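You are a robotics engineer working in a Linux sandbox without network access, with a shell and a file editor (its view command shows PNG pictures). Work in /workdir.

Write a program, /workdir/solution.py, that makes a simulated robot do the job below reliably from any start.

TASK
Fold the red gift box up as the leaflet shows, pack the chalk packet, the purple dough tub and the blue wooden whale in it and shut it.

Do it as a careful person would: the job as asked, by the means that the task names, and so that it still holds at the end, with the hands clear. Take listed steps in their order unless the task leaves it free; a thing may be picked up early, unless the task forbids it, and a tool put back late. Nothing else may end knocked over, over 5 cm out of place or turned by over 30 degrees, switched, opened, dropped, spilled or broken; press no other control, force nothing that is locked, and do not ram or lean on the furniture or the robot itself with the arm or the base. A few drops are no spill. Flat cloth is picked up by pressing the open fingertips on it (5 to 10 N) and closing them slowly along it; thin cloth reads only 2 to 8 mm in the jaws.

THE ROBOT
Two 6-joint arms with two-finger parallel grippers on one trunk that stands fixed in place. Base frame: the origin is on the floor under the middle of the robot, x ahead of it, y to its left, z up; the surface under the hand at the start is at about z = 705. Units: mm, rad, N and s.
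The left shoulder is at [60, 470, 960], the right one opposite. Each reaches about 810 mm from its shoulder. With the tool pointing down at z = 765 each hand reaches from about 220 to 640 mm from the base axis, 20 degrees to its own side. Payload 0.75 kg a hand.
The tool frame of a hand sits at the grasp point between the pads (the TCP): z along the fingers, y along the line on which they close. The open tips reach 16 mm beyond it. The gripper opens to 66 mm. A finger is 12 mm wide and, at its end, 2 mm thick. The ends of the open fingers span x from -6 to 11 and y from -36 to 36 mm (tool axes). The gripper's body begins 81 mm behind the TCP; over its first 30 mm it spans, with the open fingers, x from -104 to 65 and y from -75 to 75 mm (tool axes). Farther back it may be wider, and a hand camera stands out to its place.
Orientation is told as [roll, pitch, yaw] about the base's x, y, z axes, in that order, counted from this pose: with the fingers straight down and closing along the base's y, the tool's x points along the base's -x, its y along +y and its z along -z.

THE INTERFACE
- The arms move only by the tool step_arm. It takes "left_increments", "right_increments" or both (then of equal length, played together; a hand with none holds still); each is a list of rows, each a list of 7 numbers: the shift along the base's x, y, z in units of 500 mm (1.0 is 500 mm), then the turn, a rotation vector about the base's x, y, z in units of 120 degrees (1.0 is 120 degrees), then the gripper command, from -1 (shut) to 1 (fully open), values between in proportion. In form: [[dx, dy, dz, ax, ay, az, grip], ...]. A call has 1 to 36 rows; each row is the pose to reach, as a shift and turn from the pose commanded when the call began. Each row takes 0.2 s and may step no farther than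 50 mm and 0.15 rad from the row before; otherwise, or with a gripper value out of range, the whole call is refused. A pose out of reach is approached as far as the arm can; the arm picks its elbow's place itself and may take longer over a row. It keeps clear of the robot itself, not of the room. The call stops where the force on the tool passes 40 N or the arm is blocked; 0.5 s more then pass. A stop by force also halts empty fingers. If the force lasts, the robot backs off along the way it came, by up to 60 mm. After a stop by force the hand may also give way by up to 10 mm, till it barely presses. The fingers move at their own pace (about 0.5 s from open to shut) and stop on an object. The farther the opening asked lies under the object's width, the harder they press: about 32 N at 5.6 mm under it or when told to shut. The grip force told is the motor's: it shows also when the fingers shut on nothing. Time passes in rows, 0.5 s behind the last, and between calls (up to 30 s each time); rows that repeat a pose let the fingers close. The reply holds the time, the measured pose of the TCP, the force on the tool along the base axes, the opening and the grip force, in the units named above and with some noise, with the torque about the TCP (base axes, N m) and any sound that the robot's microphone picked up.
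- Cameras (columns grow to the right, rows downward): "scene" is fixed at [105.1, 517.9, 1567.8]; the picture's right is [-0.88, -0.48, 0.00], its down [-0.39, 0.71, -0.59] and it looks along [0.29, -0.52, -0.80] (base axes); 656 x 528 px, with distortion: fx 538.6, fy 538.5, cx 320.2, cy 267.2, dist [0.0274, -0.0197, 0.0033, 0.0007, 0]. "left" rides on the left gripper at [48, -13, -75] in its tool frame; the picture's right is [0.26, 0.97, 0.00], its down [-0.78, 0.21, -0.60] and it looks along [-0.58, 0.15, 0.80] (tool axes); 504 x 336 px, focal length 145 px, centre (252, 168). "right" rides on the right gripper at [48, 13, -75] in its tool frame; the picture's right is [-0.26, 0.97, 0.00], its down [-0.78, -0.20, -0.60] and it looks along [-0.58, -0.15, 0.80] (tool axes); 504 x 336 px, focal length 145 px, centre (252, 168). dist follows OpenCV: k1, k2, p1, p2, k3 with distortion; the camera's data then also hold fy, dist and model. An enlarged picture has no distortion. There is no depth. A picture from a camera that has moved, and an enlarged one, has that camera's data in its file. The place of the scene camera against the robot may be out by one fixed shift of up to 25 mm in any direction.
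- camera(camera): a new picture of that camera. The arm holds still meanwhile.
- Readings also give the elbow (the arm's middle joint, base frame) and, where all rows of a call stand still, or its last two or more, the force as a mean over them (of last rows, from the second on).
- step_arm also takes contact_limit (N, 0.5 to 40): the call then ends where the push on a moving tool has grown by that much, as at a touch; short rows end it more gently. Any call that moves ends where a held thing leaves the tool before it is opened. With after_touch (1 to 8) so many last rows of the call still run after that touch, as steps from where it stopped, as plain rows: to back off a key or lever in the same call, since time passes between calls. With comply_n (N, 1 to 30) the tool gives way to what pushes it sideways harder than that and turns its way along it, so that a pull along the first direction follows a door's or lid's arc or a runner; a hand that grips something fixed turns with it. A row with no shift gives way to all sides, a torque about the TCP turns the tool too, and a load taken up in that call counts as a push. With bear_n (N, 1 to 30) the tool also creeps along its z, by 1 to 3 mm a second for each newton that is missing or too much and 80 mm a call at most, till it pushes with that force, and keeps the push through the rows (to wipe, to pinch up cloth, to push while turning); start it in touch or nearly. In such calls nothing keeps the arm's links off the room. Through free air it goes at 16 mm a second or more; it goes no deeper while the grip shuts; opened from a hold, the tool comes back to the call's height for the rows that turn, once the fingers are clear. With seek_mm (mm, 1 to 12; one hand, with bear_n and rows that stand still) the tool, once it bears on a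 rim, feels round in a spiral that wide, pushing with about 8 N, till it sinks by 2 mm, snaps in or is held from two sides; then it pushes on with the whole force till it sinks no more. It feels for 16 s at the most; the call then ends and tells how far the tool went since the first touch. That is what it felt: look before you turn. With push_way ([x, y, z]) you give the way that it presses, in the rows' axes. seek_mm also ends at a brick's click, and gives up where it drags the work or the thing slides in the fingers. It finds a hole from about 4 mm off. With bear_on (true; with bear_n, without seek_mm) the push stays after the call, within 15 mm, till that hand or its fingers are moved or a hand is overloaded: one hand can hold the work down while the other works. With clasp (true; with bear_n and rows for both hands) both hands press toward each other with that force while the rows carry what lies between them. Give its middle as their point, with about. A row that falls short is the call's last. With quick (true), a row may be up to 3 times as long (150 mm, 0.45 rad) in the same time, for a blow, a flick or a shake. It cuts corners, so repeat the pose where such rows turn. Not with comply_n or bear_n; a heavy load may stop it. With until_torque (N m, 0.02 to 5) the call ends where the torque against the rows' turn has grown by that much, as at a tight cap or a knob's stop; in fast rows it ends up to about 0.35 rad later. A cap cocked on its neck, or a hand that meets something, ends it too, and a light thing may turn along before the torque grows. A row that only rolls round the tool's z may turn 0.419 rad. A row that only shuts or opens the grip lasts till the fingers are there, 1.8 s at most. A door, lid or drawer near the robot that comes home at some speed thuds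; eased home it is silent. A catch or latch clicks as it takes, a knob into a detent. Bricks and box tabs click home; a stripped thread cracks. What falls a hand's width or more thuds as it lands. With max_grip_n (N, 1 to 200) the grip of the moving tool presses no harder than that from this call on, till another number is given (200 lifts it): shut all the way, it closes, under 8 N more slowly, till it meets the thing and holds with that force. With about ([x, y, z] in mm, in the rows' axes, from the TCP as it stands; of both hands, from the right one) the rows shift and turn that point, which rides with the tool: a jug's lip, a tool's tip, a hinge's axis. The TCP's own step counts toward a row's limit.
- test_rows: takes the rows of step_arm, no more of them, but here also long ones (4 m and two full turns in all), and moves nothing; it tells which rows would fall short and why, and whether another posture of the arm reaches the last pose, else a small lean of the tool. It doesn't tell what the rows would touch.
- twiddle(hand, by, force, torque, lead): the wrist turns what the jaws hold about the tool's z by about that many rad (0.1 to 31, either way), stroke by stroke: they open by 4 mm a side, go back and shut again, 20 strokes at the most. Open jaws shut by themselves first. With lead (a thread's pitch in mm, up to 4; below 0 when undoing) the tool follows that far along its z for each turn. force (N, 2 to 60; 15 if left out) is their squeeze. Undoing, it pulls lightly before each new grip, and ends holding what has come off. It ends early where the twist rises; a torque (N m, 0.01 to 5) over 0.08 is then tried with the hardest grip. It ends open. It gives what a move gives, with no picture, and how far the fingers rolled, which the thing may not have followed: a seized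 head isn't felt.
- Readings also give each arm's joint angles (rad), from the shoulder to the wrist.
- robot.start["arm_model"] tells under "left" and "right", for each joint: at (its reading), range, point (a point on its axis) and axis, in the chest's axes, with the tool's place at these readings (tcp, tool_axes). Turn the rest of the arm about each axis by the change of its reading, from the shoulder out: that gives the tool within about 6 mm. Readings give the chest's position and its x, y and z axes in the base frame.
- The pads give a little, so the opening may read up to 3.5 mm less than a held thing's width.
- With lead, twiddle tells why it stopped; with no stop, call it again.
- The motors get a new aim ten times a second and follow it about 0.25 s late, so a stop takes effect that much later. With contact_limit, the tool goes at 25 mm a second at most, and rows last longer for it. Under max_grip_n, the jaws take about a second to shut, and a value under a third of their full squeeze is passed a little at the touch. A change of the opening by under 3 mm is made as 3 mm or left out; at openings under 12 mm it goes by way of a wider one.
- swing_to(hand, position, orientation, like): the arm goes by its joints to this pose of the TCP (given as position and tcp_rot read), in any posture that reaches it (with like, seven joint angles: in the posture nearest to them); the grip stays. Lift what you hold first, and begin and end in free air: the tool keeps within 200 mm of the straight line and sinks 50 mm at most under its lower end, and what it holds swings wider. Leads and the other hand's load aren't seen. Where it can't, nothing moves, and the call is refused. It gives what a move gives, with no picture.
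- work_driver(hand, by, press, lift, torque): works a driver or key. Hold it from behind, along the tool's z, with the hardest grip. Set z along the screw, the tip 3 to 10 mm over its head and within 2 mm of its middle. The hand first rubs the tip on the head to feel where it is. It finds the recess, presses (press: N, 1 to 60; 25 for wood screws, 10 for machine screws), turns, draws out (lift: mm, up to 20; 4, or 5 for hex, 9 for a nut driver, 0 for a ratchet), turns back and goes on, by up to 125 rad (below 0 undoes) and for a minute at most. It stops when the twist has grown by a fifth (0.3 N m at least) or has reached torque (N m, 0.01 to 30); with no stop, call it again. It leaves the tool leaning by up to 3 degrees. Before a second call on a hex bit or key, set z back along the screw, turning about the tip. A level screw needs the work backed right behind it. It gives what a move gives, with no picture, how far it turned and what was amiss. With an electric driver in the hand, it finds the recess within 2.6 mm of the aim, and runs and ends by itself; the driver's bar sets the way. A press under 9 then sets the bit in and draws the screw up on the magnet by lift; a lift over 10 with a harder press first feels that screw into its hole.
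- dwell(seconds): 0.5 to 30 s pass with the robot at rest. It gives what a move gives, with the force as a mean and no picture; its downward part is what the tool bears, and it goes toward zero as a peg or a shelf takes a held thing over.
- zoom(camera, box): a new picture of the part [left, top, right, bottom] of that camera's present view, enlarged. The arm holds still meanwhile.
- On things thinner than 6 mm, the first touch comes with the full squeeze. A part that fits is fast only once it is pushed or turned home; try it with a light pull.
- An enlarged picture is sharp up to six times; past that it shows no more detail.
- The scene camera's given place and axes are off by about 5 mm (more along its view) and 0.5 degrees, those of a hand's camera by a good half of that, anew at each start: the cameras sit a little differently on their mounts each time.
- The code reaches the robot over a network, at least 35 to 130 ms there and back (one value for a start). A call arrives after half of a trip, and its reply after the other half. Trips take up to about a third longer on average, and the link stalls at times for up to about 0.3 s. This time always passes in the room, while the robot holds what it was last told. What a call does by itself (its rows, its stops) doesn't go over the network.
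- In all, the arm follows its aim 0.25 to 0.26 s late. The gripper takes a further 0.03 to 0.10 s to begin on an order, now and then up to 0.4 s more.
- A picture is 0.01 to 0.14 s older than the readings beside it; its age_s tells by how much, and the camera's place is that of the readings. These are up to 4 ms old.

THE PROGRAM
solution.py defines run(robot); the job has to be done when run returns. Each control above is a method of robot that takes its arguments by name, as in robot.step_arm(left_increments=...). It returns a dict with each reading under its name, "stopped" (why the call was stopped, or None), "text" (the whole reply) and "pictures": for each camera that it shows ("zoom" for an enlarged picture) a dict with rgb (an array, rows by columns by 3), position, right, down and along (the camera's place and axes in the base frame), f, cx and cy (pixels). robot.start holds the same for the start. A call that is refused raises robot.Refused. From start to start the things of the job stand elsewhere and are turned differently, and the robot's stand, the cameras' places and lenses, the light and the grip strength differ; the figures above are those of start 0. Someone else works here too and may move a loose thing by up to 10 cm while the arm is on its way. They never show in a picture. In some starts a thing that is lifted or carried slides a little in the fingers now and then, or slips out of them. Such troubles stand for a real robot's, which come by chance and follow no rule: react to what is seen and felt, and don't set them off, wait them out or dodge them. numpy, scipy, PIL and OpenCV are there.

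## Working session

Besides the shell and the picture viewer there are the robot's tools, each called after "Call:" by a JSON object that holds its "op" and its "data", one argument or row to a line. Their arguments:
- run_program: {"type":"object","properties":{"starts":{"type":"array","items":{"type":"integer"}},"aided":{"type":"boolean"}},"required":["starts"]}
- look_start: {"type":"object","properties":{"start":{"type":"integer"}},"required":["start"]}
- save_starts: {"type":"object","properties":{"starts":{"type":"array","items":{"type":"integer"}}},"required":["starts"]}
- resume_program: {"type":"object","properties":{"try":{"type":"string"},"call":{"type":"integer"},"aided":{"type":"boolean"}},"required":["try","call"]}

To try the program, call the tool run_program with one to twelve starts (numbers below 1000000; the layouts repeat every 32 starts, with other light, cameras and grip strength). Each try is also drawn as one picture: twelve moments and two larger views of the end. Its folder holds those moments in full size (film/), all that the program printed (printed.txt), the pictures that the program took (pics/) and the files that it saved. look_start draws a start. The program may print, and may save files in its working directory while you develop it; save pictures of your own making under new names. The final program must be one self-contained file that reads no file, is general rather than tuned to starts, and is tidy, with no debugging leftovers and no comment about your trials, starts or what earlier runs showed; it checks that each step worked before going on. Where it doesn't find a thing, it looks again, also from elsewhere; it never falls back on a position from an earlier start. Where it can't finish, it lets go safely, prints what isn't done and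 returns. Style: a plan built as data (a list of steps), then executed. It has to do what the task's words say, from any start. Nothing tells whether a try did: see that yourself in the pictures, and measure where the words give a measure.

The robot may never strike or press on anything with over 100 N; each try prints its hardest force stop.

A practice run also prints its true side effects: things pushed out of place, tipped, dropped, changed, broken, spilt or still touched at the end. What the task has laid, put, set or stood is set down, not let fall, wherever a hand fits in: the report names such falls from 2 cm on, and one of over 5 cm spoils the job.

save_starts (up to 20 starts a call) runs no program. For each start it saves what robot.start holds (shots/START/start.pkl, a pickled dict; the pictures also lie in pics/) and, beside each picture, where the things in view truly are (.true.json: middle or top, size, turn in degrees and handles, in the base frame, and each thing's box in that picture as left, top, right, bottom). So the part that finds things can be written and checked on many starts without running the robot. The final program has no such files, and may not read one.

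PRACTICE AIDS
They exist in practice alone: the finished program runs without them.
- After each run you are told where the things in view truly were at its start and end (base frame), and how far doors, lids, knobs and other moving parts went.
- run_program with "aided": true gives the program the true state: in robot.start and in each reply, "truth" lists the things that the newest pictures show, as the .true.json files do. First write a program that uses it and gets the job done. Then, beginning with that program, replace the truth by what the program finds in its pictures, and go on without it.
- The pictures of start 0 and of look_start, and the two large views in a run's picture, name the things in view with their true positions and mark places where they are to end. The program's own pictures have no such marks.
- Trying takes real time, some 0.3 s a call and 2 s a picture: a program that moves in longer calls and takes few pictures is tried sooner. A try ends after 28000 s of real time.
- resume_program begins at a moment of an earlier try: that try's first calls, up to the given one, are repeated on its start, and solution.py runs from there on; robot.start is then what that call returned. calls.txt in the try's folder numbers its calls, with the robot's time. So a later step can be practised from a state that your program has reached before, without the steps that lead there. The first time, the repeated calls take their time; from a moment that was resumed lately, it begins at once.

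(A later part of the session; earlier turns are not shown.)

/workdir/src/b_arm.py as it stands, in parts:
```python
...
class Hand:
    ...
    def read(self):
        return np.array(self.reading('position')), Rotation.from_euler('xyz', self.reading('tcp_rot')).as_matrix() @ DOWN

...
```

```bash
cd /workdir; ./brief.sh 145 7 | sed 's/{off e[^}]*}//g; s/{told \([0-9]\) \([0-9.]*\)[^}]*}/{told \1}/g' | cut -c1-520; ./brief.sh 145_start18 | cut -c1-600
```

```text
#### 145_start13
7@344 wt: |e1.0 {pk 19,90 g5 r17}  wt=5/7 |e1.0 {pk 46,68 g5 r17}  wt=25/25 |e1.0 {pk 69,51 g4 r21}  wt=36/34 |e0.8 {pk 102,43 g4 r48}  wt=53/55 |e0.8 [419 row 7 47 N] {MISHAP 419 the hand met something on its way down} . |e0.8 {pk 103,43 g4 r48}  wt=53/55
8@446 fw: |e1.3  26/22 |e1.4  35/29 |e1.4 47/46
9@502 ls: |e0.7 85/86
10@517 rs:
11@517 rtfwo: >528,313,154 wt=45/52 |e0.5 {miss 7} [558 row 19 42 N] {told 0} fw=90/?,wt=81/80 TILT >584,302,496 TILT wt=77/80 TILT |e0.6 TILT [590 ['heard: click, click']] . TILT >549,246,137 TILT . TILT |e0.6 TILT wt=85/90,iw=95/89 TILT
12@626 llw: >591,253,387 TILT . TILT >589,251,388 TILT . TILT |e0.8 TILT ~ 34/33 TILT . TILT |e0.7 TILT 99/96 TILT
13@689 rlw: |e1.1 TILT 39/3 TILT 25/3 TILT |e1.1 TILT  40/3 TILT 23/3 TILT |e1.0 TILT  22/26 TILT 24/26 TILT |e1.0 TILT ~ 90/89 TILT |e1.1 TILT [777 row 5 40 N] 96/95 TILT
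14@783 lf: |e1.0 TILT 24/33 TILT |e0.9 TILT 62/69 TILT
15@817 lbe: |e1.7 TILT 90/87
16@832 rbe: |e1.2 100/96
17@846 bw: >525,293,165 0/-8 TILT >530,291,165 TILT 0/-7 TILT |e0.6 TILT 32/16
18@902 ptcp: >559,310,434 . |e1.4 f right lean 35 roll -8 f . |e1.4 f left lean -18 roll 0 f .
19@974 ptpdt: |e1.4 f right lean 35 roll 0 f . |e1.4 f left lean 18 roll -0 f .
20@1037 ptbww: |e1.2 f right lean -18 roll 0 f . |e1.2 f left lean 0 roll 8 {MISHAP 1086 the hand has missed the blue wooden whale} . |e1.2 f left lean 18 roll 0 f .
21@1124 stl: >519,101,359 . |e1.0 {told 0} {inspect 1171 0.70 0.43 0.32 0.20 0.24 0.36 0.42 True bw=27 fw=89 iw=91 lbe=103 lfe=90 llw=96 ls=89 l=66 lf=70 rlw=95 wt=89 @520,93,706 y2 t0}
1171 end {bw=27 fw=89 iw=91 lbe=103 lfe=90 llw=96 ls=89 l=66 lf=70 rlw=95 wt=89 @520,93,706 y2 t0}
#### 145_start18

#### 145_start20
7@325 wt: |e2.1 {pk 27,82 g5 r17}  wt=8/12 |e2.2 {pk 50,62 g5 r16}  wt=22/25 |e2.2 {pk 76,41 g4 r19}  wt=38/41 |e0.8 {pk 104,43 g4 r48}  wt=51/57,iw=48/42 |e0.8 [398 row 7 46 N] {MISHAP 398 the hand met something on its way down} . |e0.8 {pk 100,46 g4 r48}  wt=49/54
8@421 fw: |e2.5  22/20 |e2.1  45/47
9@457 rs:
10@457 ls: |e0.8 88/88
11@471 rtfwo: >353,300,169 . |e1.2 {miss 5} [510 ['heard: click, click']] . |e1.1 wt=85/91,iw=95/88
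12@527 rlw: >385,435,183 . |e1.1 ~ 28/32 . |e1.1 98/96 .
13@574 llw: |e1.1 41/0 11/0 |e1.0  27/20 18/20 |e1.1 83/86 |e1.1 89/93 |e1.1 90/93 |e1.1 89/93 |e1.1 91/93
14@676 lf: |e2.1 4/5 . |e2.1 36/36 |e2.0 71/70
15@720 rbe: |e2.7 89/91
16@734 lbe: |e3.3 [740 row 18 40 N] 86/86 |e3.3 94/95
17@762 bw: >385,378,168 . |e0.7 [787 ['the left wrist leant on something, up to 5 N']] [788 ['the left wrist leant on something, up to 5 N']] [789 ['the left wrist leant on something, up to 7 N']] 45/45
18@801 ptcp: >381,181,333 . |e2.7 f right lean 0 roll 0 f . |e2.7 f left lean 0 roll 0 f .
19@883 ptpdt: |e2.3 f right lean 0 roll 0 f- {MISHAP 896 the purple dough tub is not where it was} . |e2.3 f right lean 0 roll 0 f . |e2.3 f left lean 0 roll 0 f .
20@967 ptbww: |e2.4 f left lean 18 roll 0 f .
21@1001 stl: |e1.1 {told 0} {inspect 1029 0.93 0.84 0.79 0.75 0.72 0.24 0.28 True bw=88 fw=89 iw=90 lbe=90 lfe=90 llw=92 ls=90 l=95 lf=85 rfe=90 wt=90 @384,188,706 y-29 t0}
1029 end {bw=88 fw=89 iw=90 lbe=90 lfe=90 llw=92 ls=90 l=95 lf=85 rfe=90 wt=90 @384,188,706 y-29 t0}
#### 145_start34
7@313 wt: |e1.8 {pk 40,75 g5 r17}  wt=18/18 |e1.8 {pk 47,71 g5 r19}  wt=58/28 wt=59/28 |e1.7 REJl0.61 wt=63/28 {pk 82,41 g4 r25}  wt=43/42 |e0.8 [375 row 7 45 N] {MISHAP 375 the hand met something on its way down} . |e0.8 {pk 88,59 g4 r48}  wt=47/48 |e0.8 {pk 73,111 g0 r48}  wt=56/75,iw=54/101 wt=63/75,iw=54/101
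8@422 fw: |e1.7  22/22 |e1.7  [458 ['heard: thud']] REJS0.30 54/? 53/44
9@466 ls:
10@466 rs:
11@466 rtfwo: >433,386,164 iw=37/52 |e0.5 {miss 5} [498 row 21 40 N] {told 2} fw=53/?,wt=65/48 >492,338,509 wt=67/48 |e0.4 {miss 5} ~ [546 ['heard: click, click']] wt=85/79 >548,301,495 wt=85/79 |e0.6 .
12@579 llw: >589,482,135 . |e1.1 40/6 21/6 |e1.0  28/19 23/19 |e1.1  40/41 . |e1.1 98/97
13@670 rlw: |e1.1 ~ 27/32 . |e1.0 94/94 96/94
14@708 lf: |e1.4  32/32 |e1.3 70/70
15@741 lbe: |e1.6 95/94
16@756 rbe: |e2.0 91/91
17@770 bw: >484,330,166 . |e0.5 [795 ['the left wrist leant on something, up to 4 N']] 46/45
18@807 ptcp: >517,217,437 . |e1.3 f right lean 35 roll -8 f . |e1.3 f left lean 0 roll 0 f .
19@891 ptpdt: |e1.3 f right lean 35 roll 0 f . |e1.3 f left lean 0 roll 0 f .
20@959 ptbww: |e1.3 f right lean 0 roll 0 f . |e1.3 f left lean 18 roll 0 f .
21@1030 stl: >473,136,362 . |e1.0 {told 0} {inspect 1073 0.98 0.86 0.78 0.17 0.18 0.33 0.07 True bw=88 fw=90 iw=94 lbe=90 lfe=90 llw=97 ls=90 l=93 lf=87 rfe=90 wt=85 @477,141,706 y3 t0}
1073 end {bw=88 fw=90 iw=94 lbe=90 lfe=90 llw=97 ls=90 l=93 lf=87 rfe=90 wt=85 @477,141,706 y3 t0}
#### 145_start5
7@334 wt: |e2.9 {pk 52,58 g5 r15}  wt=33/30 |e2.9 {pk 94,23 g3 r20}  wt=53/52 |e2.8 {pk 86,32 g3 r20}  wt=54/54 |e0.8 {pk 109,35 g3 r47}  wt=57/58 |e0.8 [420 row 19 40 N] {pk 94,27 g3 r25}  wt=58/64,iw=41/34 |e0.8 {pk 118,22 g2 r48}  wt=61/64
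8@448 fw: |e1.4 ~  28/25 |e1.2 45/45
9@481 ls: |e1.3 84/83
10@498 rs:
11@498 rtfwo: |e1.1 {miss 4} [516 row 22 40 N] {told 2} fw=52/?,wt=63/66,iw=68/42 |e1.1 [540 row 21 43 N] {told 2} fw=53/?,wt=61/67,iw=68/42 |e1.3 [566 row 22 47 N] {told 2} fw=53/52,wt=60/67,iw=68/42 |e1.3 [600 row 2 40 N] {told 2} fw=55/?,wt=61/66,iw=68/47 |e1.2 [624 row 22 42 N] {told 2} fw=53/52,wt=60/64,iw=68/47 |e1.3 [652 row 22 46 N] {told 2} fw=52/52,wt=61/64,iw=68/48 |e1.3 {told 1} fw=89/90,wt=75/70,iw=62/108 |e1.3 [714 ['heard: click, click']] .
12@719 llw: >454,44,371 . >456,61,372 . |e1.1 ~ 32/34 . |e1.1 98/96
13@785 rlw: |e0.9 33/9 -5/9 |e0.7 ~  35/35 . |e1.1 97/95
14@837 lf: |e1.1 ~ 29/32 |e1.1 68/70
15@869 lbe: |e1.9 82/81 |e1.9 89/88
16@902 rbe: |e1.5 91/90
17@918 bw: |e0.9 45/44
18@943 ptcp: >428,122,13 . |e2.0 f right lean 0 roll 0 f . |e2.0 f left lean -18 roll 0 f .
19@1027 ptpdt: |e2.0 f right lean 0 roll 0 f . |e2.0 f left lean -18 roll 0 f- {MISHAP 1075 the purple dough tub is not where it was} . |e2.0 f left lean 0 roll 0 f .
20@1116 ptbww: |e1.4 f right lean 0 roll 0 f . |e1.4 f left lean 0 roll 0 f .
21@1181 stl: |e1.5 {told 0} {inspect 1209 1.00 0.86 0.85 0.71 0.81 0.37 0.20 True bw=88 fw=90 iw=94 lbe=90 lfe=90 llw=95 ls=90 l=94 lf=86 rbe=90 wt=85 @433,131,706 y13 t0}
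1209 end {bw=88 fw=90 iw=94 lbe=90 lfe=90 llw=95 ls=90 l=94 lf=86 rbe=90 wt=85 @433,131,706 y13 t0}
#### 145_start8
7@296 wt: |e1.6 {pk 22,85 g4 r16}  wt=11/10 |e1.7 {pk 51,61 g5 r17}  wt=31/28 |e1.8 {pk 64,53 g5 r18}  wt=35/33 |e0.8 {pk 89,54 g3 r48}  wt=48/46 |e0.8 ~ [378 row 6 41 N] {pk 82,43 g4 r27}  wt=49/49 |e0.8 ~ {pk 97,48 g4 r48}  wt=51/52
8@408 fw: |e2.1  22/20 |e2.1  42/41
9@446 rs: |e1.4 79/78
10@464 ls: |e2.2 84/84
11@481 rtfwo: >424,365,163 . |e0.9 {miss 7} [514 row 17 57 N] {told 3} fw=53/?,wt=53/51,iw=42/47 >430,376,162 iw=42/47 |e0.8 {miss 6} [556 row 17 58 N] {told 2} fw=52/?,wt=65/52,iw=68/47 >448,374,161 wt=63/52,iw=68/47 |e0.7 {miss 6} [598 row 19 58 N] {told 2} fw=53/?,wt=65/51,iw=68/47 >449,373,161 wt=63/51,iw=68/47 |e0.7 {miss 5} [639 row 18 48 N] {told 2} fw=52/?,wt=65/51,iw=68/47 |e0.8 {miss 7} [665 row 18 54 N] {told 2} fw=52/?,wt=65/52,iw=68/47 >452,356,159 wt=67/52,iw=68/47 |e0.7 {miss 6} [705 row 18 52 N] {to
#### 145_start18
0@71 ls: |e0.4 {off e-7 0.98} 1/2 . |e0.4 ~ {off e0 0.98} 24/23 20/23 |e0.4 {off e-13 1.00} 43/51 45/51 |e0.2 88/87
1@144 rs: >407,489,165 . |e1.0 ~ {off e-11 1.00} 23/27 {FAILED a place to look at is out of reach} {lbe=-10 lfe=-10 ls=87 rs=27 @407,482,706 y165 t0}
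```

```bash
cd /workdir; awk '/== mark [0-9]+ 11 /{f=1} /== mark [0-9]+ 12 /{f=0} f' runs/145_start13/log.txt | sed 's/st tips \[[^]]*\]//; s/  */ /g' | cut -c1-130 | head -32; ls runs/145_start13/looks | awk -F. '$1>550 && $1<630' | tr '\n' ' '
```

```text
== mark 517 11 roll the front wall over the ears and click it home t1219
 move [528. 473. 154.] [528. 313. 154.] 9
 l 520 0.88 528,469/153 [ 5 6 -1] fw=52/44 wt=45/52 lfe=69/82 
 S 531 0.97 528,314/154 [9 8 2] wt=45/52 lfe=67/82 
 try (1, 255, 50) ease 0.5
 miss 7
 l 544 0.98 529,317/153 [10 10 -2] fw=52/44 wt=45/52 lfe=67/82 
 548 in -13.9 71.9 r-34 gap 42.2 sq 1 F [5. 3. 0.] fw=59 wt=56 iw=46 lfe=84 rfe=85 @519,307,706 t0 
 549 in -22.7 76.2 r-34 gap 42.1 sq 0 F [5. 4. 4.] fw=70 wt=54 iw=45 lfe=86 rfe=96 @519,307,706 t0 
 550 in -22.8 50.3 r9 gap 26.8 sq 9 F [-14. 2. 35.] fw=82 wt=47 iw=79 lfe=89 rfe=89 @525,305,708 t1 
 551 in -14.1 48.8 r9 gap 26.3 sq 7 F [-6. 2. 26.] fw=84 wt=52 iw=84 lfe=89 rfe=89 @527,306,722 t12 
 552 in -6.4 49.6 r7 gap 20.8 sq 16 F [-5. 4. 26.] fw=85 wt=47 iw=95 lfe=89 rfe=89 @528,307,727 t16 
 553 in -2.9 51.5 r4 gap 15.9 sq 18 F [-2. 4. 23.] fw=86 wt=48 iw=98 lfe=89 rfe=89 @528,307,727 t16 
 554 in -1.4 52.0 r2 gap 14.0 sq 19 F [-3. 3. 22.] fw=87 wt=49 iw=99 lfe=89 rfe=89 @528,306,727 t16 
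 555 in 2.5 50.7 r1 gap 13.3 sq 20 F [-0. 4. 28.] fw=88 wt=52 iw=102 lfe=90 rfe=90 @529,308,734 t21 
 556 in 7.5 23.4 r0 gap 12.5 sq 20 F [ 0. 3. 24.] fw=90 wt=70 iw=109 lfe=90 rfe=90 @532,333,779 t74 
 557 in 6.2 22.8 r0 gap 12.1 sq 18 F [-3. 6. 30.] fw=90 wt=70 iw=109 lfe=90 rfe=90 @532,332,779 t74 
 call 558 step_arm row 19 passed its limit at 42 N 
 558 in 5.7 23.0 r0 gap 12.0 sq 17 F [-2. 0. 6.] fw=90 wt=71 iw=109 lfe=90 rfe=90 @532,331,779 t74 STOP
 559 in -19.2 32.9 r1 gap 66.0 sq 0 F [ 0. -0. -1.] fw=90 wt=79 iw=100 lfe=90 rfe=90 @516,306,746 t31 
 told 0 0.93 bw=-15 fw=90 iw=99 lbe=72 ls=89 l=3 rbe=79 rfe=90 rs=89 wt=80 @534,312,716 y166 t7
 S 569 0.95 543,321/165 [10 10 4] fw=90/? wt=81/80 bw=0/-15 rs=89/89 rfe=89/90 ls=87/89 lfe=84/? TILT 7
 move [544. 322. 166.] [584. 302. 496.] 3
 l 572 0.97 542,319/165 [9 8 3] wt=81/80 bw=0/-15 rfe=82/90 lfe=84/90 TILT 7
 S 582 0.98 582,304/136 [12 10 6] wt=77/80 bw=0/-15 rfe=82/90 lfe=83/? TILT 8
 try (1, 255, 50) ease 0.6
 l 585 0.95 585,307/136 [14 13 0] wt=76/80 bw=0/-15 TILT 8
 588 in -50.2 21.1 r-0 gap 66.0 sq 0 F [-2. -0. 1.] fw=90 wt=80 iw=99 lfe=90 rfe=90 @571,294,717 t8 
 589 in -25.0 17.4 r8 gap 30.9 sq 0 F [ 2. 0. -1.] fw=90 wt=80 iw=99 lfe=90 rfe=90 @571,294,717 t8 
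 call 590 step_arm None ['heard: click, click']
 590 in -15.1 22.5 r6 gap 10.3 sq 6 F [-4. 2. 1.] fw=90 wt=81 iw=99 lfe=90 rfe=90 @573,295,711 t1 
 591 in -12.2 26.4 r3 gap 8.7 sq 19 F [-6. 2. 0.] fw=90 wt=81 iw=99 lfe=90 rfe=90 @576,297,713 t0 
569.pkl 572.pkl 582.pkl 585.pkl 597.pkl 600.pkl 612.pkl 615.pkl 626.pkl 629.pkl 
```

View /workdir/runs/145_start13/film.png

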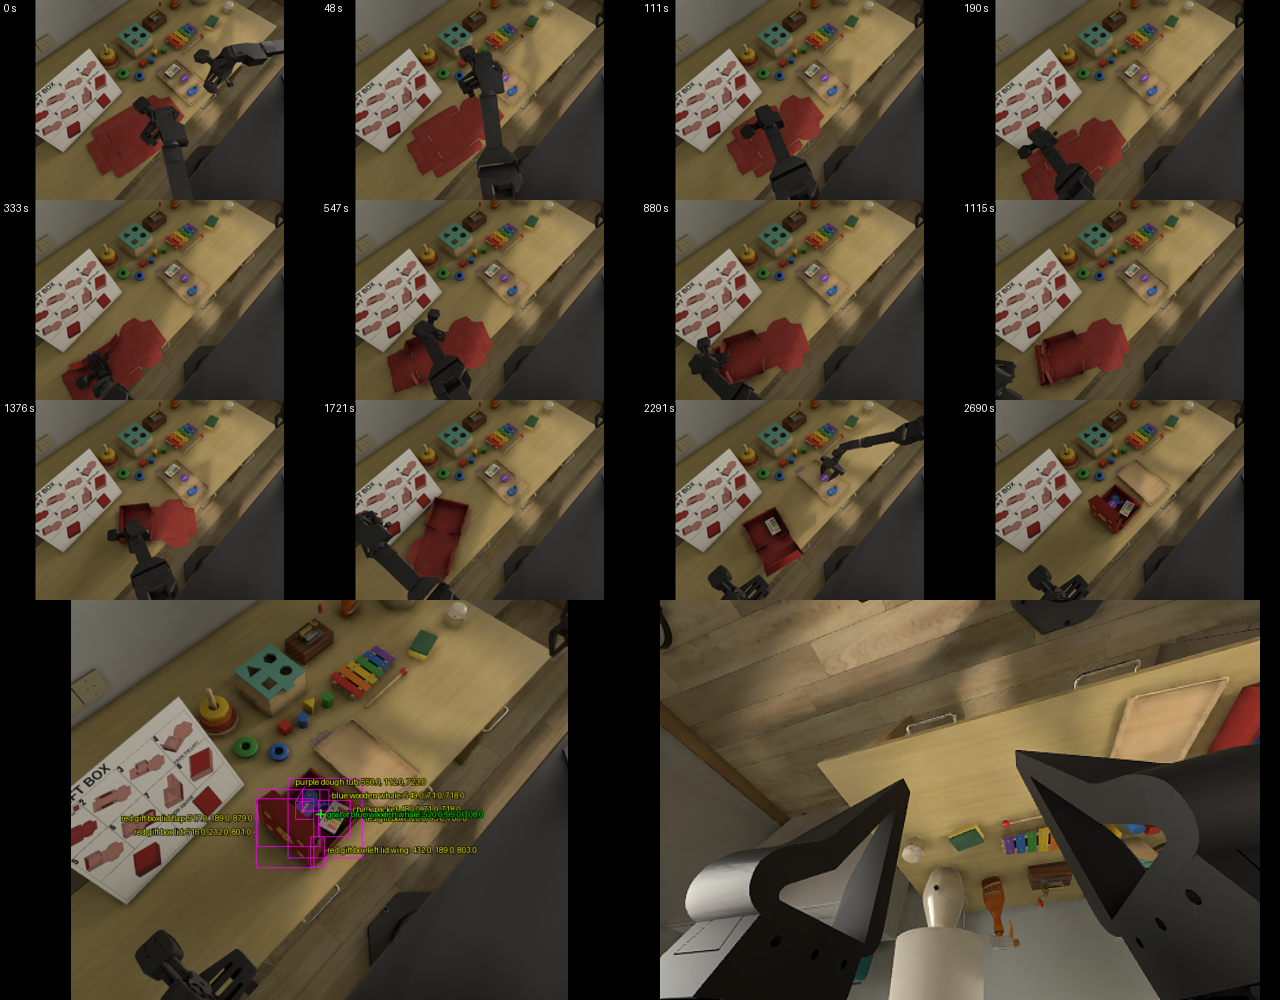

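```bash
cd /workdir; for s in 8 5 34 20; do echo "## $s"; awk '/== mark [0-9]+ 11 /{f=1} /== mark [0-9]+ 12 /{f=0} f' runs/145_start$s/log.txt | grep -E 'st tips|passed' | sed 's/st tips \[[^]]*\]//; s/  */ /g' | cut -c1-130 | head -11; done
```

```text
## 8
 512 in -13.5 67.4 r-35 gap 42.0 sq 0 F [ 3. 2. -0.] fw=62 wt=56 iw=46 lfe=84 rfe=97 @429,371,706 t0 
 513 in -29.2 70.1 r-34 gap 42.8 sq 1 F [4. 5. 0.] fw=80 wt=46 iw=42 lfe=88 rfe=102 @429,371,706 t0 
 call 514 step_arm row 17 passed its limit at 57 N 
 514 in -37.9 59.3 r1 gap 31.9 sq 1 F [-10. 1. 25.] fw=92 wt=36 iw=57 lfe=101 rfe=117 @431,370,706 t0 STOP
 515 in -37.6 60.6 r-0 gap 31.9 sq 2 F [-4. 1. 5.] fw=91 wt=41 iw=52 lfe=100 rfe=116 @432,370,706 t0 
 516 in -54.8 68.0 r-0 gap 65.8 sq 0 F [ 0. 1. -2.] fw=50 wt=51 iw=47 lfe=81 rfe=78 @429,357,706 t0 
 554 in -20.8 67.3 r-35 gap 42.8 sq 0 F [ 4. 4. -1.] fw=70 wt=51 iw=46 lfe=85 rfe=97 @428,376,707 t0 
 555 in -31.0 68.4 r-35 gap 43.1 sq 2 F [3. 4. 0.] fw=83 wt=45 iw=42 lfe=90 rfe=103 @428,376,706 t0 
 call 556 step_arm row 17 passed its limit at 58 N 
 556 in -36.3 59.9 r-1 gap 32.5 sq 3 F [-1. 0. 6.] fw=91 wt=38 iw=55 lfe=99 rfe=113 @431,375,706 t0 STOP
 557 in -35.5 60.4 r-1 gap 32.5 sq 3 F [-2. 1. 4.] fw=90 wt=41 iw=53 lfe=98 rfe=112 @431,375,706 t0 
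## 5
 514 in -11.2 68.8 r-35 gap 42.2 sq 1 F [-9. 14. 20.] fw=55 wt=65 iw=38 lfe=82 rfe=82 @406,165,707 t0 
 515 in -37.5 78.6 r-36 gap 40.8 sq 0 F [-2. 5. 19.] fw=86 wt=56 iw=36 lfe=99 rfe=93 @409,163,707 t0 
 call 516 step_arm row 22 passed its limit at 40 N 
 516 in -30.8 51.4 r6 gap 25.5 sq 3 F [-2. 0. 8.] fw=87 wt=63 iw=54 lfe=90 rfe=90 @409,163,706 t0 STOP
 517 in -30.5 51.6 r6 gap 25.2 sq 3 F [-1. 0. 5.] fw=86 wt=63 iw=53 lfe=90 rfe=90 @409,163,706 t0 
 518 in -54.3 60.4 r5 gap 66.0 sq 0 F [-1. -0. -2.] fw=49 wt=66 iw=42 lfe=82 rfe=84 @411,155,706 t0 
 538 in -10.2 68.0 r-35 gap 41.8 sq 0 F [-9. 16. 22.] fw=57 wt=65 iw=40 lfe=83 rfe=85 @416,151,707 t0 
 539 in -38.2 77.2 r-36 gap 40.8 sq 0 F [-6. 8. 20.] fw=91 wt=59 iw=37 lfe=96 rfe=96 @417,150,706 t0 
 call 540 step_arm row 21 passed its limit at 43 N 
 540 in -30.3 50.3 r7 gap 24.5 sq 3 F [-2. 2. 8.] fw=91 wt=64 iw=48 lfe=95 rfe=94 @417,150,706 t0 STOP
 541 in -32.0 50.1 r7 gap 27.9 sq 0 F [0. 0. 3.] fw=86 wt=68 iw=47 lfe=89 rfe=89 @418,148,706 t0 
## 34
 496 in -17.2 71.2 r-34 gap 42.2 sq 0 F [3. 5. 3.] fw=63 wt=46 iw=56 lfe=86 rfe=84 @432,375,706 t0 
 497 in -24.6 74.2 r-34 gap 41.8 sq 0 F [1. 6. 8.] fw=72 wt=44 iw=56 lfe=95 rfe=86 @432,375,706 t0 
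 call 498 step_arm row 21 passed its limit at 40 N 
 498 in -27.5 49.5 r6 gap 29.2 sq 3 F [0. 0. 8.] fw=83 wt=41 iw=80 lfe=89 rfe=89 @434,374,707 t0 STOP
 499 in -29.6 49.6 r6 gap 32.2 sq 0 F [0. 0. 2.] fw=82 wt=46 iw=74 lfe=89 rfe=89 @434,374,707 t0 
 500 in -45.9 54.9 r6 gap 65.9 sq 0 F [ 0. 1. -2.] fw=53 wt=48 iw=64 lfe=84 rfe=84 @434,371,707 t0 
 536 in -23.7 65.3 r-35 gap 42.5 sq 1 F [ 5. 2. -2.] fw=75 wt=47 iw=61 lfe=87 rfe=87 @492,333,706 t0 
 537 in -34.4 66.9 r-34 gap 42.5 sq 1 F [ 6. 2. -1.] fw=89 wt=47 iw=61 lfe=92 rfe=92 @492,333,707 t0 
 538 in -22.3 29.6 r8 gap 25.2 sq 8 F [-8. 3. 14.] fw=89 wt=47 iw=104 lfe=89 rfe=89 @493,333,706 t0 
 539 in -21.5 24.0 r8 gap 24.4 sq 0 F [-1. -0. 1.] fw=88 wt=66 iw=92 lfe=90 rfe=90 @492,333,706 t0 STOP
 540 in -21.5 24.1 r8 gap 24.4 sq 1 F [ 0. 0. -1.] fw=88 wt=66 iw=92 lfe=90 rfe=90 @492,333,706 t0 
## 20
 502 in -24.8 65.9 r-35 gap 42.1 sq 1 F [ 3. 3. -2.] fw=70 wt=54 iw=44 lfe=87 rfe=90 @345,313,707 t0 
 503 in -35.8 66.6 r-35 gap 42.1 sq 2 F [2. 4. 0.] fw=86 wt=52 iw=43 lfe=89 rfe=96 @345,313,706 t0 
 504 in -26.0 22.1 r8 gap 25.2 sq 1 F [-0. -2. 2.] fw=88 wt=85 iw=74 lfe=90 rfe=90 @345,312,706 t0 
 505 in -22.0 21.0 r8 gap 22.4 sq 2 F [ 0. -1. 2.] fw=89 wt=86 iw=77 lfe=90 rfe=90 @345,314,706 t0 
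 506 in -16.0 23.2 r6 gap 12.7 sq 18 F [ 2. -1. 1.] fw=90 wt=70 iw=104 lfe=90 rfe=90 @343,314,707 t0 
 507 in -10.7 26.1 r3 gap 8.6 sq 17 F [ 3. -0. -2.] fw=90 wt=70 iw=110 lfe=90 rfe=90 @343,316,708 t1 
 508 in -8.4 27.5 r1 gap 8.6 sq 17 F [ 1. 0. -2.] fw=90 wt=70 iw=110 lfe=90 rfe=90 @343,318,710 t1 
 509 in -8.0 23.0 r0 gap 8.6 sq 17 F [-3. 1. 13.] fw=90 wt=74 iw=106 lfe=90 rfe=90 @339,318,706 t0 
 510 in -8.1 15.2 r-0 gap 8.6 sq 17 F [-4. 1. 17.] fw=90 wt=80 iw=100 lfe=90 rfe=90 @339,318,706 t0 
 511 in -36.6 20.1 r-0 gap 65.8 sq 0 F [ 1. -0. -2.] fw=90 wt=80 iw=99 lfe=90 rfe=90 @339,318,707 t0 
 521 in -3.5 65.3 r-0 gap 65.8 sq 0 F [ 0. -0. 1.] fw=90 wt=80 iw=99 lfe=90 rfe=90 @339,318,707 t0 
```

```bash
cd /workdir; ls runs/130_start5 | head -20; grep -n "FOLD" -B1 -A6 runs/130_start5/*.py 2>/dev/null | head -60; grep -n "FOLD" -A4 src_v2/i_skills.py | head -30; for s in 100 60 18; do echo "## $s"; awk '/== mark [0-9]+ 11 /{f=1} /== mark [0-9]+ 12 /{f=0} f' runs/130_start$s/log.txt | grep -E 'st tips' | sed 's/st tips \[[^]]*\]//; s/  */ /g' | head -3 | cut -c1-120; done; sed -n 1,60p src/h_place.py
```

```text
calls.txt
film
film.png
log.txt
looks
pics
printed.txt
solution.py
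st
1407-    # How much of the push the outer finger gives, its tip's height, the roll and the gap.
1408:    FOLD = [(1, 38, 0, OPEN), (1, 41, -15, OPEN), (1, 41, -29, OPEN), (1, 41, -29, 48), (1, 41, -11, 43),
1409-            (0.8, 40, -2, 42), (0.5, 37, 8, 38), (0.2, 29, 10, 32), (0, 19, 8, 27)]
1410-    # The inner fingertip's height and the gap. The finger rises, which helps the tabs over the floor.
1411-    SQUEEZE = [(16, 22), (19, 16), (22, 12), (24, 12)]
1412-    STATES = [front_bends(*bends) for bends in ((89.5, 85, 95, 89.5), (86, 80, 62, 89), (55, 52, 68, 83), (51, 48, 42, 82))]
1413-
1414-    def __init__(self):
--
1419-        section, wall = box.section('front wall', flip), box.bends['front wall']
1420:        fold = [(1 - share * beyond, *rest) for share, *rest in self.FOLD]
1421-        outside, top = 51 * cosd(wall) + 9, 51 * sind(wall)
1422-        rows = ([(16, 85, 0, OPEN), (16, 45, 0, OPEN), (16, 20, 0, OPEN), fold[-1]] if wall > 75
1423-                else [(outside - 3, 90, 8, OPEN), (outside, top - 6, 8, OPEN), *fold])
1424-        return [section.pose(*row, 1) for row in rows]
1425-
1426-    def tracks(self, job, variant):
## 100
 504 in -54.8 32.0 r2 gap 66.0 sq 0 F [ 6. 1. -1.] fw=82 wt=42 iw=33 lfe=88 rfe=90 @502,250,707 t0 
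 505 in -62.1 37.8 r1 gap 66.0 sq 0 F [ 6. 1. -1.] fw=90 wt=42 iw=33 lfe=95 rfe=101 @502,250,709 t2 
 506 in -34.2 20.7 r10 gap 44.9 sq 13 F [-6. 3. 2.] fw=86 wt=53 iw=83 lfe=89 rfe=89 @502,249,707 t0 
## 60
 587 in -67.4 35.4 r-0 gap 66.0 sq 0 F [ 2. 5. -1.] fw=89 wt=45 iw=37 lfe=100 rfe=95 @335,422,706 t0 
 588 in -69.5 38.3 r-1 gap 66.0 sq 0 F [ 2. 7. -0.] fw=91 wt=45 iw=37 lfe=102 rfe=98 @335,421,707 t1 
 589 in -34.6 27.1 r9 gap 32.6 sq 10 F [-5. 1. 26.] fw=90 wt=41 iw=102 lfe=92 rfe=92 @337,419,706 t0 
## 18
 547 in -67.6 34.2 r1 gap 65.9 sq 2 F [ 0. 3. -0.] fw=90 wt=44 iw=42 lfe=92 rfe=96 @377,200,707 t0 
 548 in -33.3 26.4 r9 gap 31.8 sq 13 F [-5. 2. 18.] fw=91 wt=41 iw=104 lfe=92 rfe=92 @378,199,706 t0 
 549 in -27.0 15.9 r8 gap 26.9 sq 2 F [-1. 1. 1.] fw=89 wt=69 iw=91 lfe=90 rfe=90 @378,199,706 t0 STOP
# ---------------------------------------------------------------- where the box must stand for a step

def both_sides(points):
    return np.array([(x, side * y, z) for x, y, z in points for side in (1, -1)], float)


# Points on the outside of an open hand, in tool axes.
FINGERS = both_sides([(2, 36, 16), (15, 55, -30), (-15, 55, -30)])
BODY = both_sides([(0, 62, -55), (18, 76, -72), (-18, 76, -72), (0, 76, -98), (0, 30, -72), (64, 28, -71), (64, 28, -93),
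                   (-75, 24, -95), (-115, 24, -95), (-115, 24, -135), (35, 35, -200), (-35, 35, -200)])


def on_hand(points, p, r):
    return p[..., None, :] + points @ np.swapaxes(r, -1, -2)


def is_clear(room, pose):
    """Whether an open hand has room at a pose, as far as is known."""
    return room is None or room.clearance(on_hand(np.vstack([FINGERS, BODY]), *pose[:2])).min() > 15


def stacked(poses):
    return np.array([pose[0] for pose in poses]), np.array([pose[1] for pose in poses])


def ease_of(hand, room, p, r):
    """How easily a hand follows paths that run along the last axis: 0 is at the limit of its reach or room, 1 is at ease."""
    on_table = np.where(p[..., 2] < TABLE + 30, np.minimum(p[..., 0] - room.front, room.LEFT - p[..., 1]), np.inf).min(-1)
    clear = room.clearance(on_hand(np.vstack([FINGERS, BODY]), p, r)).min((-1, -2))
    return np.min([hand.arm.margins(p, r) / 0.2, clear / 25, on_table / 20], 0)


class Places:
    """A grid of places (x, y, yaw) to which the box could be moved, with the one where it stands."""

    STRIDE = np.array([20, 20, 15])
    EFFORT = np.array([1, 1, 3])    # of one stride each way

    def __init__(self, box, room, may_turn):
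        self.box, self.room = box, room
        here = np.array([*box.origin[:2], box.yaw])
        low = np.minimum(np.ceil(((230, -60) - here[:2]) / self.STRIDE[:2]), 0).astype(int)
        high = np.maximum(((600, 620) - here[:2]) // self.STRIDE[:2], 0).astype(int)
        grid = np.mgrid[low[0]:high[0] + 1, low[1]:high[1] + 1, :24 if may_turn else 1]
        self.shape = grid.shape[1:]
        self.all = here + grid.reshape(3, -1).T * self.STRIDE
        self.here = np.ravel_multi_index((*-low, 0), self.shape)
        self.turns = Rotation.from_euler('z', self.all[:, 2:] - box.yaw, degrees=True).as_matrix()

    def carried(self, points, which):
        """Where points that go with the box would be at these places."""
        origins = np.c_[self.all[which, :2], np.full(len(which), self.box.origin[2])]
        return (points - self.box.origin) @ np.swapaxes(self.turns[which], 1, 2) + origins[:, None]

    def seen_from(self, points, which):
        """Where fixed points would be against the box as it stands, were it at these places."""
        origins = np.c_[self.all[which, :2], np.full(len(which), self.box.origin[2])]
        return (points - origins[:, None]) @ self.turns[which] + self.box.origin

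    def ease(self, tracks, which, moving=()):
```

```bash
cd /workdir; awk '/== mark [0-9]+ 7 /{f=1} /== mark [0-9]+ 9 /{f=0} f' runs/145_start34/log.txt | tail -24 | cut -c1-150; sed -n '398,412p' runs/145_start34/calls.txt | cut -c1-200; cat src/g_eyes.py
```

```text
  S 380 0.96  519,475/162 [-3  9  3] lbe=72/74 
 try 1 ease 0.8
  l 383 0.70  517,476/162 [-5  9 -1] 
  pk 88,59 g4 r48
  off e-6 0.98
  S 400 0.94  512,472/162 [-7  7 -2] wt=47/48 
 try 1 ease 0.8
  l 403 0.89  514,473/161 [-6  8 -1] 
  pk 73,111 g0 r48
  off e-8 0.78
  S 419 0.83  514,468/161 [-8  6 -3] wt=56/75 iw=54/101 ls=79/71 
  S 422 0.82  515,470/161 [-6  8 -3] wt=63/75 iw=54/101 
== mark 422 8 fold the front wall t982
 try 1 ease 1.7 1.0 55.0
  l 425 0.79  517,469/161 [-5  7  0] wt=66/75 iw=54/101 
  off e4 1.00
  S 441 0.84  516,472/161 [-7  7 -1] fw=22/22 wt=45/51 iw=37/64 
 try 1 ease 1.7 23.0 80.0
  l 445 0.70  519,473/161 [-5  8  0] wt=45/51 iw=37/64 
  off e-3 0.99
  call 458 swing_to None ['heard: thud']
  S 460 0.30 REJECT 519,473/161 [ -20 -117    0] fw=40/44 iw=37/52 rs=69/81 ls=71/81 
  S 463 0.95  533,599/164 [-5  9  2] fw=54/? 
  S 466 0.97  532,605/163 [-6 15  2] fw=53/44 iw=37/52 lfe=72/78 
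398 905.0 s swing_to
399 906.2 s dwell
400 906.3 s zoom
401 908.2 s swing_to
402 909.4 s dwell
403 909.5 s camera
404 911.7 s step_arm
405 912.7 s step_arm
406 915.0 s step_arm
407 929.0 s step_arm
408 930.9 s step_arm
409 936.8 s step_arm
410 967.4 s dwell
411 970.7 s step_arm
412 972.6 s step_arm
# ---------------------------------------------------------------- looking

def lookout(hand, room, point, yaws, distance, slants=()):
    """A pose from which the hand camera sees a point past the fingers, with its rows along y turned by one of the yaws.

    It leans by one of the slants (heading, lean) if it can, and else as little as it must."""
    arm, lens = hand.arm, hand.lens
    tcp, axes = arm.forward(lens['angles'])
    eye = (lens['position'] - tcp + distance * unit(lens['along'] - 0.53 * lens['down'])) @ axes
    twist, home = 90 - heading(lens['right'] @ axes), heading(arm.shoulder - point)
    for slant in [*slants, *((home, lean) for lean in range(0, 70, 5))]:
        poses = [(point - r @ eye, r) for r in (tool(yaw - twist, *slant) for yaw in yaws)]
        best = max(poses, key=lambda pose: arm.margin([pose]))
        if arm.margin([best]) > 0.2 and is_clear(room, best):
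            return best
    raise Failed('a place to look at is out of reach')


def calibration_poses(arm, point):
    """Poses of many kinds from which the hand sees a point on the table."""
    home, poses = heading(arm.shoulder - point), []
    for distance, yaw, lean_to, lean in [(260, 0, 0, 5), (160, 60, 60, 22), (140, 100, -40, 12), (130, 25, 180, 15),
                                         (130, -45, -70, 28), (120, -90, 120, 12), (110, -20, 20, 30)]:
        for more in range(0, 60, 5):
            r = tool(0, home, more) @ DOWN @ tool(home + 180 + yaw, home + lean_to, lean)
            if arm.margin([(point - distance * r[:, 2], r)]) > 0.15 and -r[2, 2] * distance > 85:
                poses.append((point - distance * r[:, 2], r))
                break
    return poses


def calibrate(arm, pictures, box, trust):
    """Find the arm's joint offsets from pictures of the flat blank, whose place is known to trust (mm).

    Gives the blank and the number of pictures that agree."""
    spread = np.r_[np.radians([1.5, 1.5, 1.5, 2, 2.5, 2]), trust, trust, trust / 5]
    first = np.r_[np.zeros(6), box.origin[:2], box.yaw]
    arm.mount, x, views = find_mount(arm, pictures), first, {}

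    def misfit(x):
        origin, axes, rows = np.r_[x[6:8], TABLE], turn(Z, x[8]), [(x - first) / spread]
        for angles, p, r, weight in views.values():
            true_p, true_r = arm.forward(angles + x[:6])
            rows.append(weight @ np.r_[origin + axes @ p - true_p, np.degrees(log_rot(axes @ r @ true_r.T))])
        return np.concatenate(rows)

    for index in [*range(len(pictures))] * 2:
        cam, guess = arm.camera(pictures[index], x[:6]), box.placed(*x[6:])
        if len(views) < 2:
            guess = locate_box(guess, cam, 80, guess.yaw + np.arange(-8, 9, 2))[0]
        seen, doubt, share = fit_box(guess, cam, [12, 12, 12, 3, 3, 2], {})
        p, r = arm.forward(cam['angles'] + x[:6])
        views.pop(index, None)
        if share > 0.35:
            lever = np.eye(6)
            lever[:3, 3:] = np.radians(np.cross(np.eye(3), p - seen.origin)).T
            noise = lever @ doubt @ lever.T * 4 + np.diag([1.2, 1.2, 1.2, 0.3, 0.3, 0.3]) ** 2
            views[index] = cam['angles'], (p - seen.origin) @ seen.axes, seen.axes.T @ r, np.linalg.inv(np.linalg.cholesky(noise))
            x = least_squares(misfit, x, loss='soft_l1').x
    arm.offsets = x[:6]
    return box.placed(*x[6:]), int(np.sum(np.linalg.norm(misfit(x)[9:].reshape(-1, 6), axis=1) < 5))
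```

```bash
cd /workdir; sed -n '449,461p' runs/145_start34/calls.txt | cut -c1-200 | tr '\n' ';'; ls runs/145_start34/pics | awk -F_ '$1>=150 && $1<=175' | head -5; ls runs/145_start34/pics | wc -l; python3 - <<'E'
import re,glob
L=open('/workdir/runs/145_start34/calls.txt').read().splitlines()
n=0
for l in L:
    t=l.split()
    if t[0].isdigit() and t[-1] in('camera','zoom'):
        n+=1
        if 410<int(t[0])<465: print(t[0],n,t[-1],end='; ')
E
ls runs/145_start34/pics | sed -n '1,6p'
```

```text
449 1031.4 s step_arm;450 1036.8 s step_arm;451 1067.5 s dwell;452 1069.9 s step_arm;453 1072.0 s step_arm;454 1073.2 s step_arm;455 1074.4 s dwell;456 1074.5 s camera;457 1075.7 s step_arm;458 1077.2 s swing_to;459 1078.4 s dwell;460 1078.5 s zoom;461 1080.4 s swing_to;152_zoom.json
152_zoom.png
156_left.json
156_left.png
169_left.json
350
415 79 camera; 419 80 zoom; 422 81 zoom; 425 82 camera; 437 83 camera; 441 84 zoom; 445 85 camera; 456 86 camera; 460 87 zoom; 463 88 zoom; 000_left.json
000_left.png
000_right.json
000_right.png
000_scene.json
000_scene.png
```

```bash
cd /workdir; python3 - <<'E'
import cv2,numpy as np,glob
ims=[]
for n in (419,456,460):
    f=glob.glob('runs/145_start34/pics/%d_*.png'%n)[0];im=cv2.imread(f);im=((im/255.)**.6*255).astype('u1');ims.append(cv2.resize(im,(504,336)))
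cv2.imwrite('v.png',np.hstack(ims))
E
```

```text
Traceback (most recent call last):
  File "<stdin>", line 4, in <module>
IndexError: list index out of range
```

View /workdir/v.png

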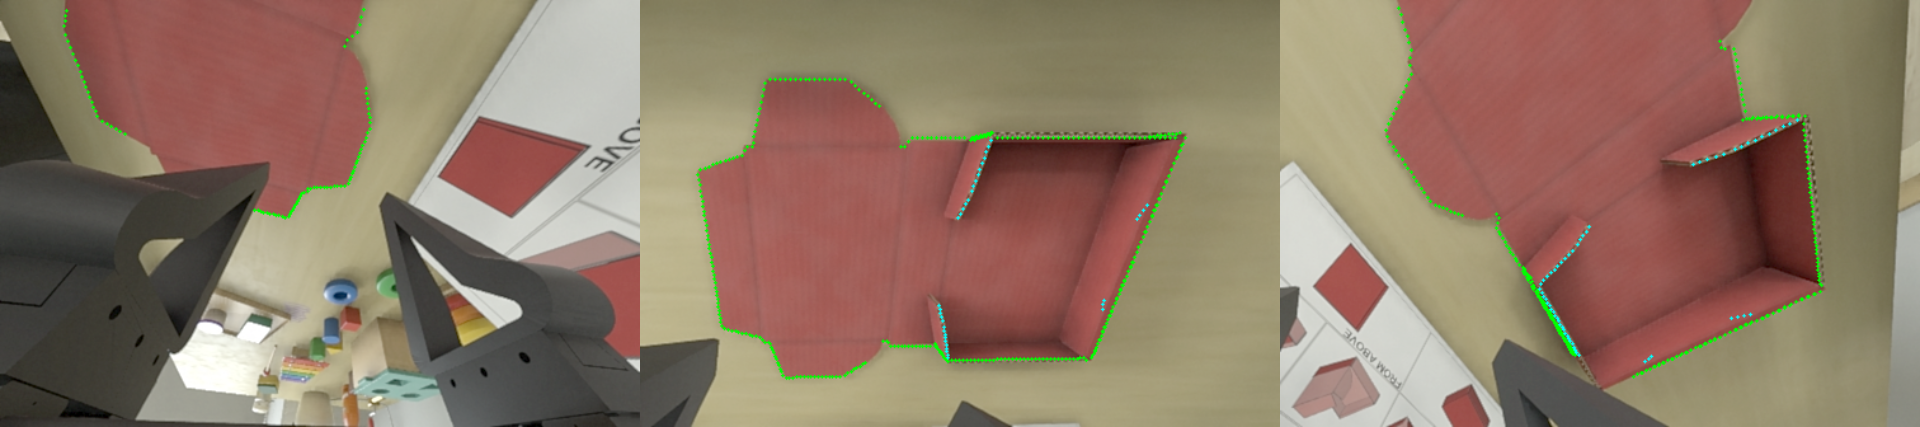

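```bash
cd /workdir; python3 - <<'E'
import cv2,numpy as np,glob
fs=sorted(glob.glob('runs/145_start34/pics/*.png'),key=lambda f:int(f.split('/')[-1].split('_')[0]))
print([f.split('/')[-1] for f in fs if 400<int(f.split('/')[-1].split('_')[0])<470])
ims=[]
for n in (419,456,460):
    f=min(fs,key=lambda f:abs(int(f.split('/')[-1].split('_')[0])-n));im=cv2.imread(f);im=((im/255.)**.6*255).astype('u1');ims.append(cv2.resize(im,(504,336)))
cv2.imwrite('v.png',np.hstack(ims))
E
```

```text
['401_zoom.png', '404_left.png', '416_left.png', '420_zoom.png', '423_left.png', '429_zoom.png', '432_left.png', '447_left.png', '451_zoom.png', '454_left.png', '467_left.png']
```

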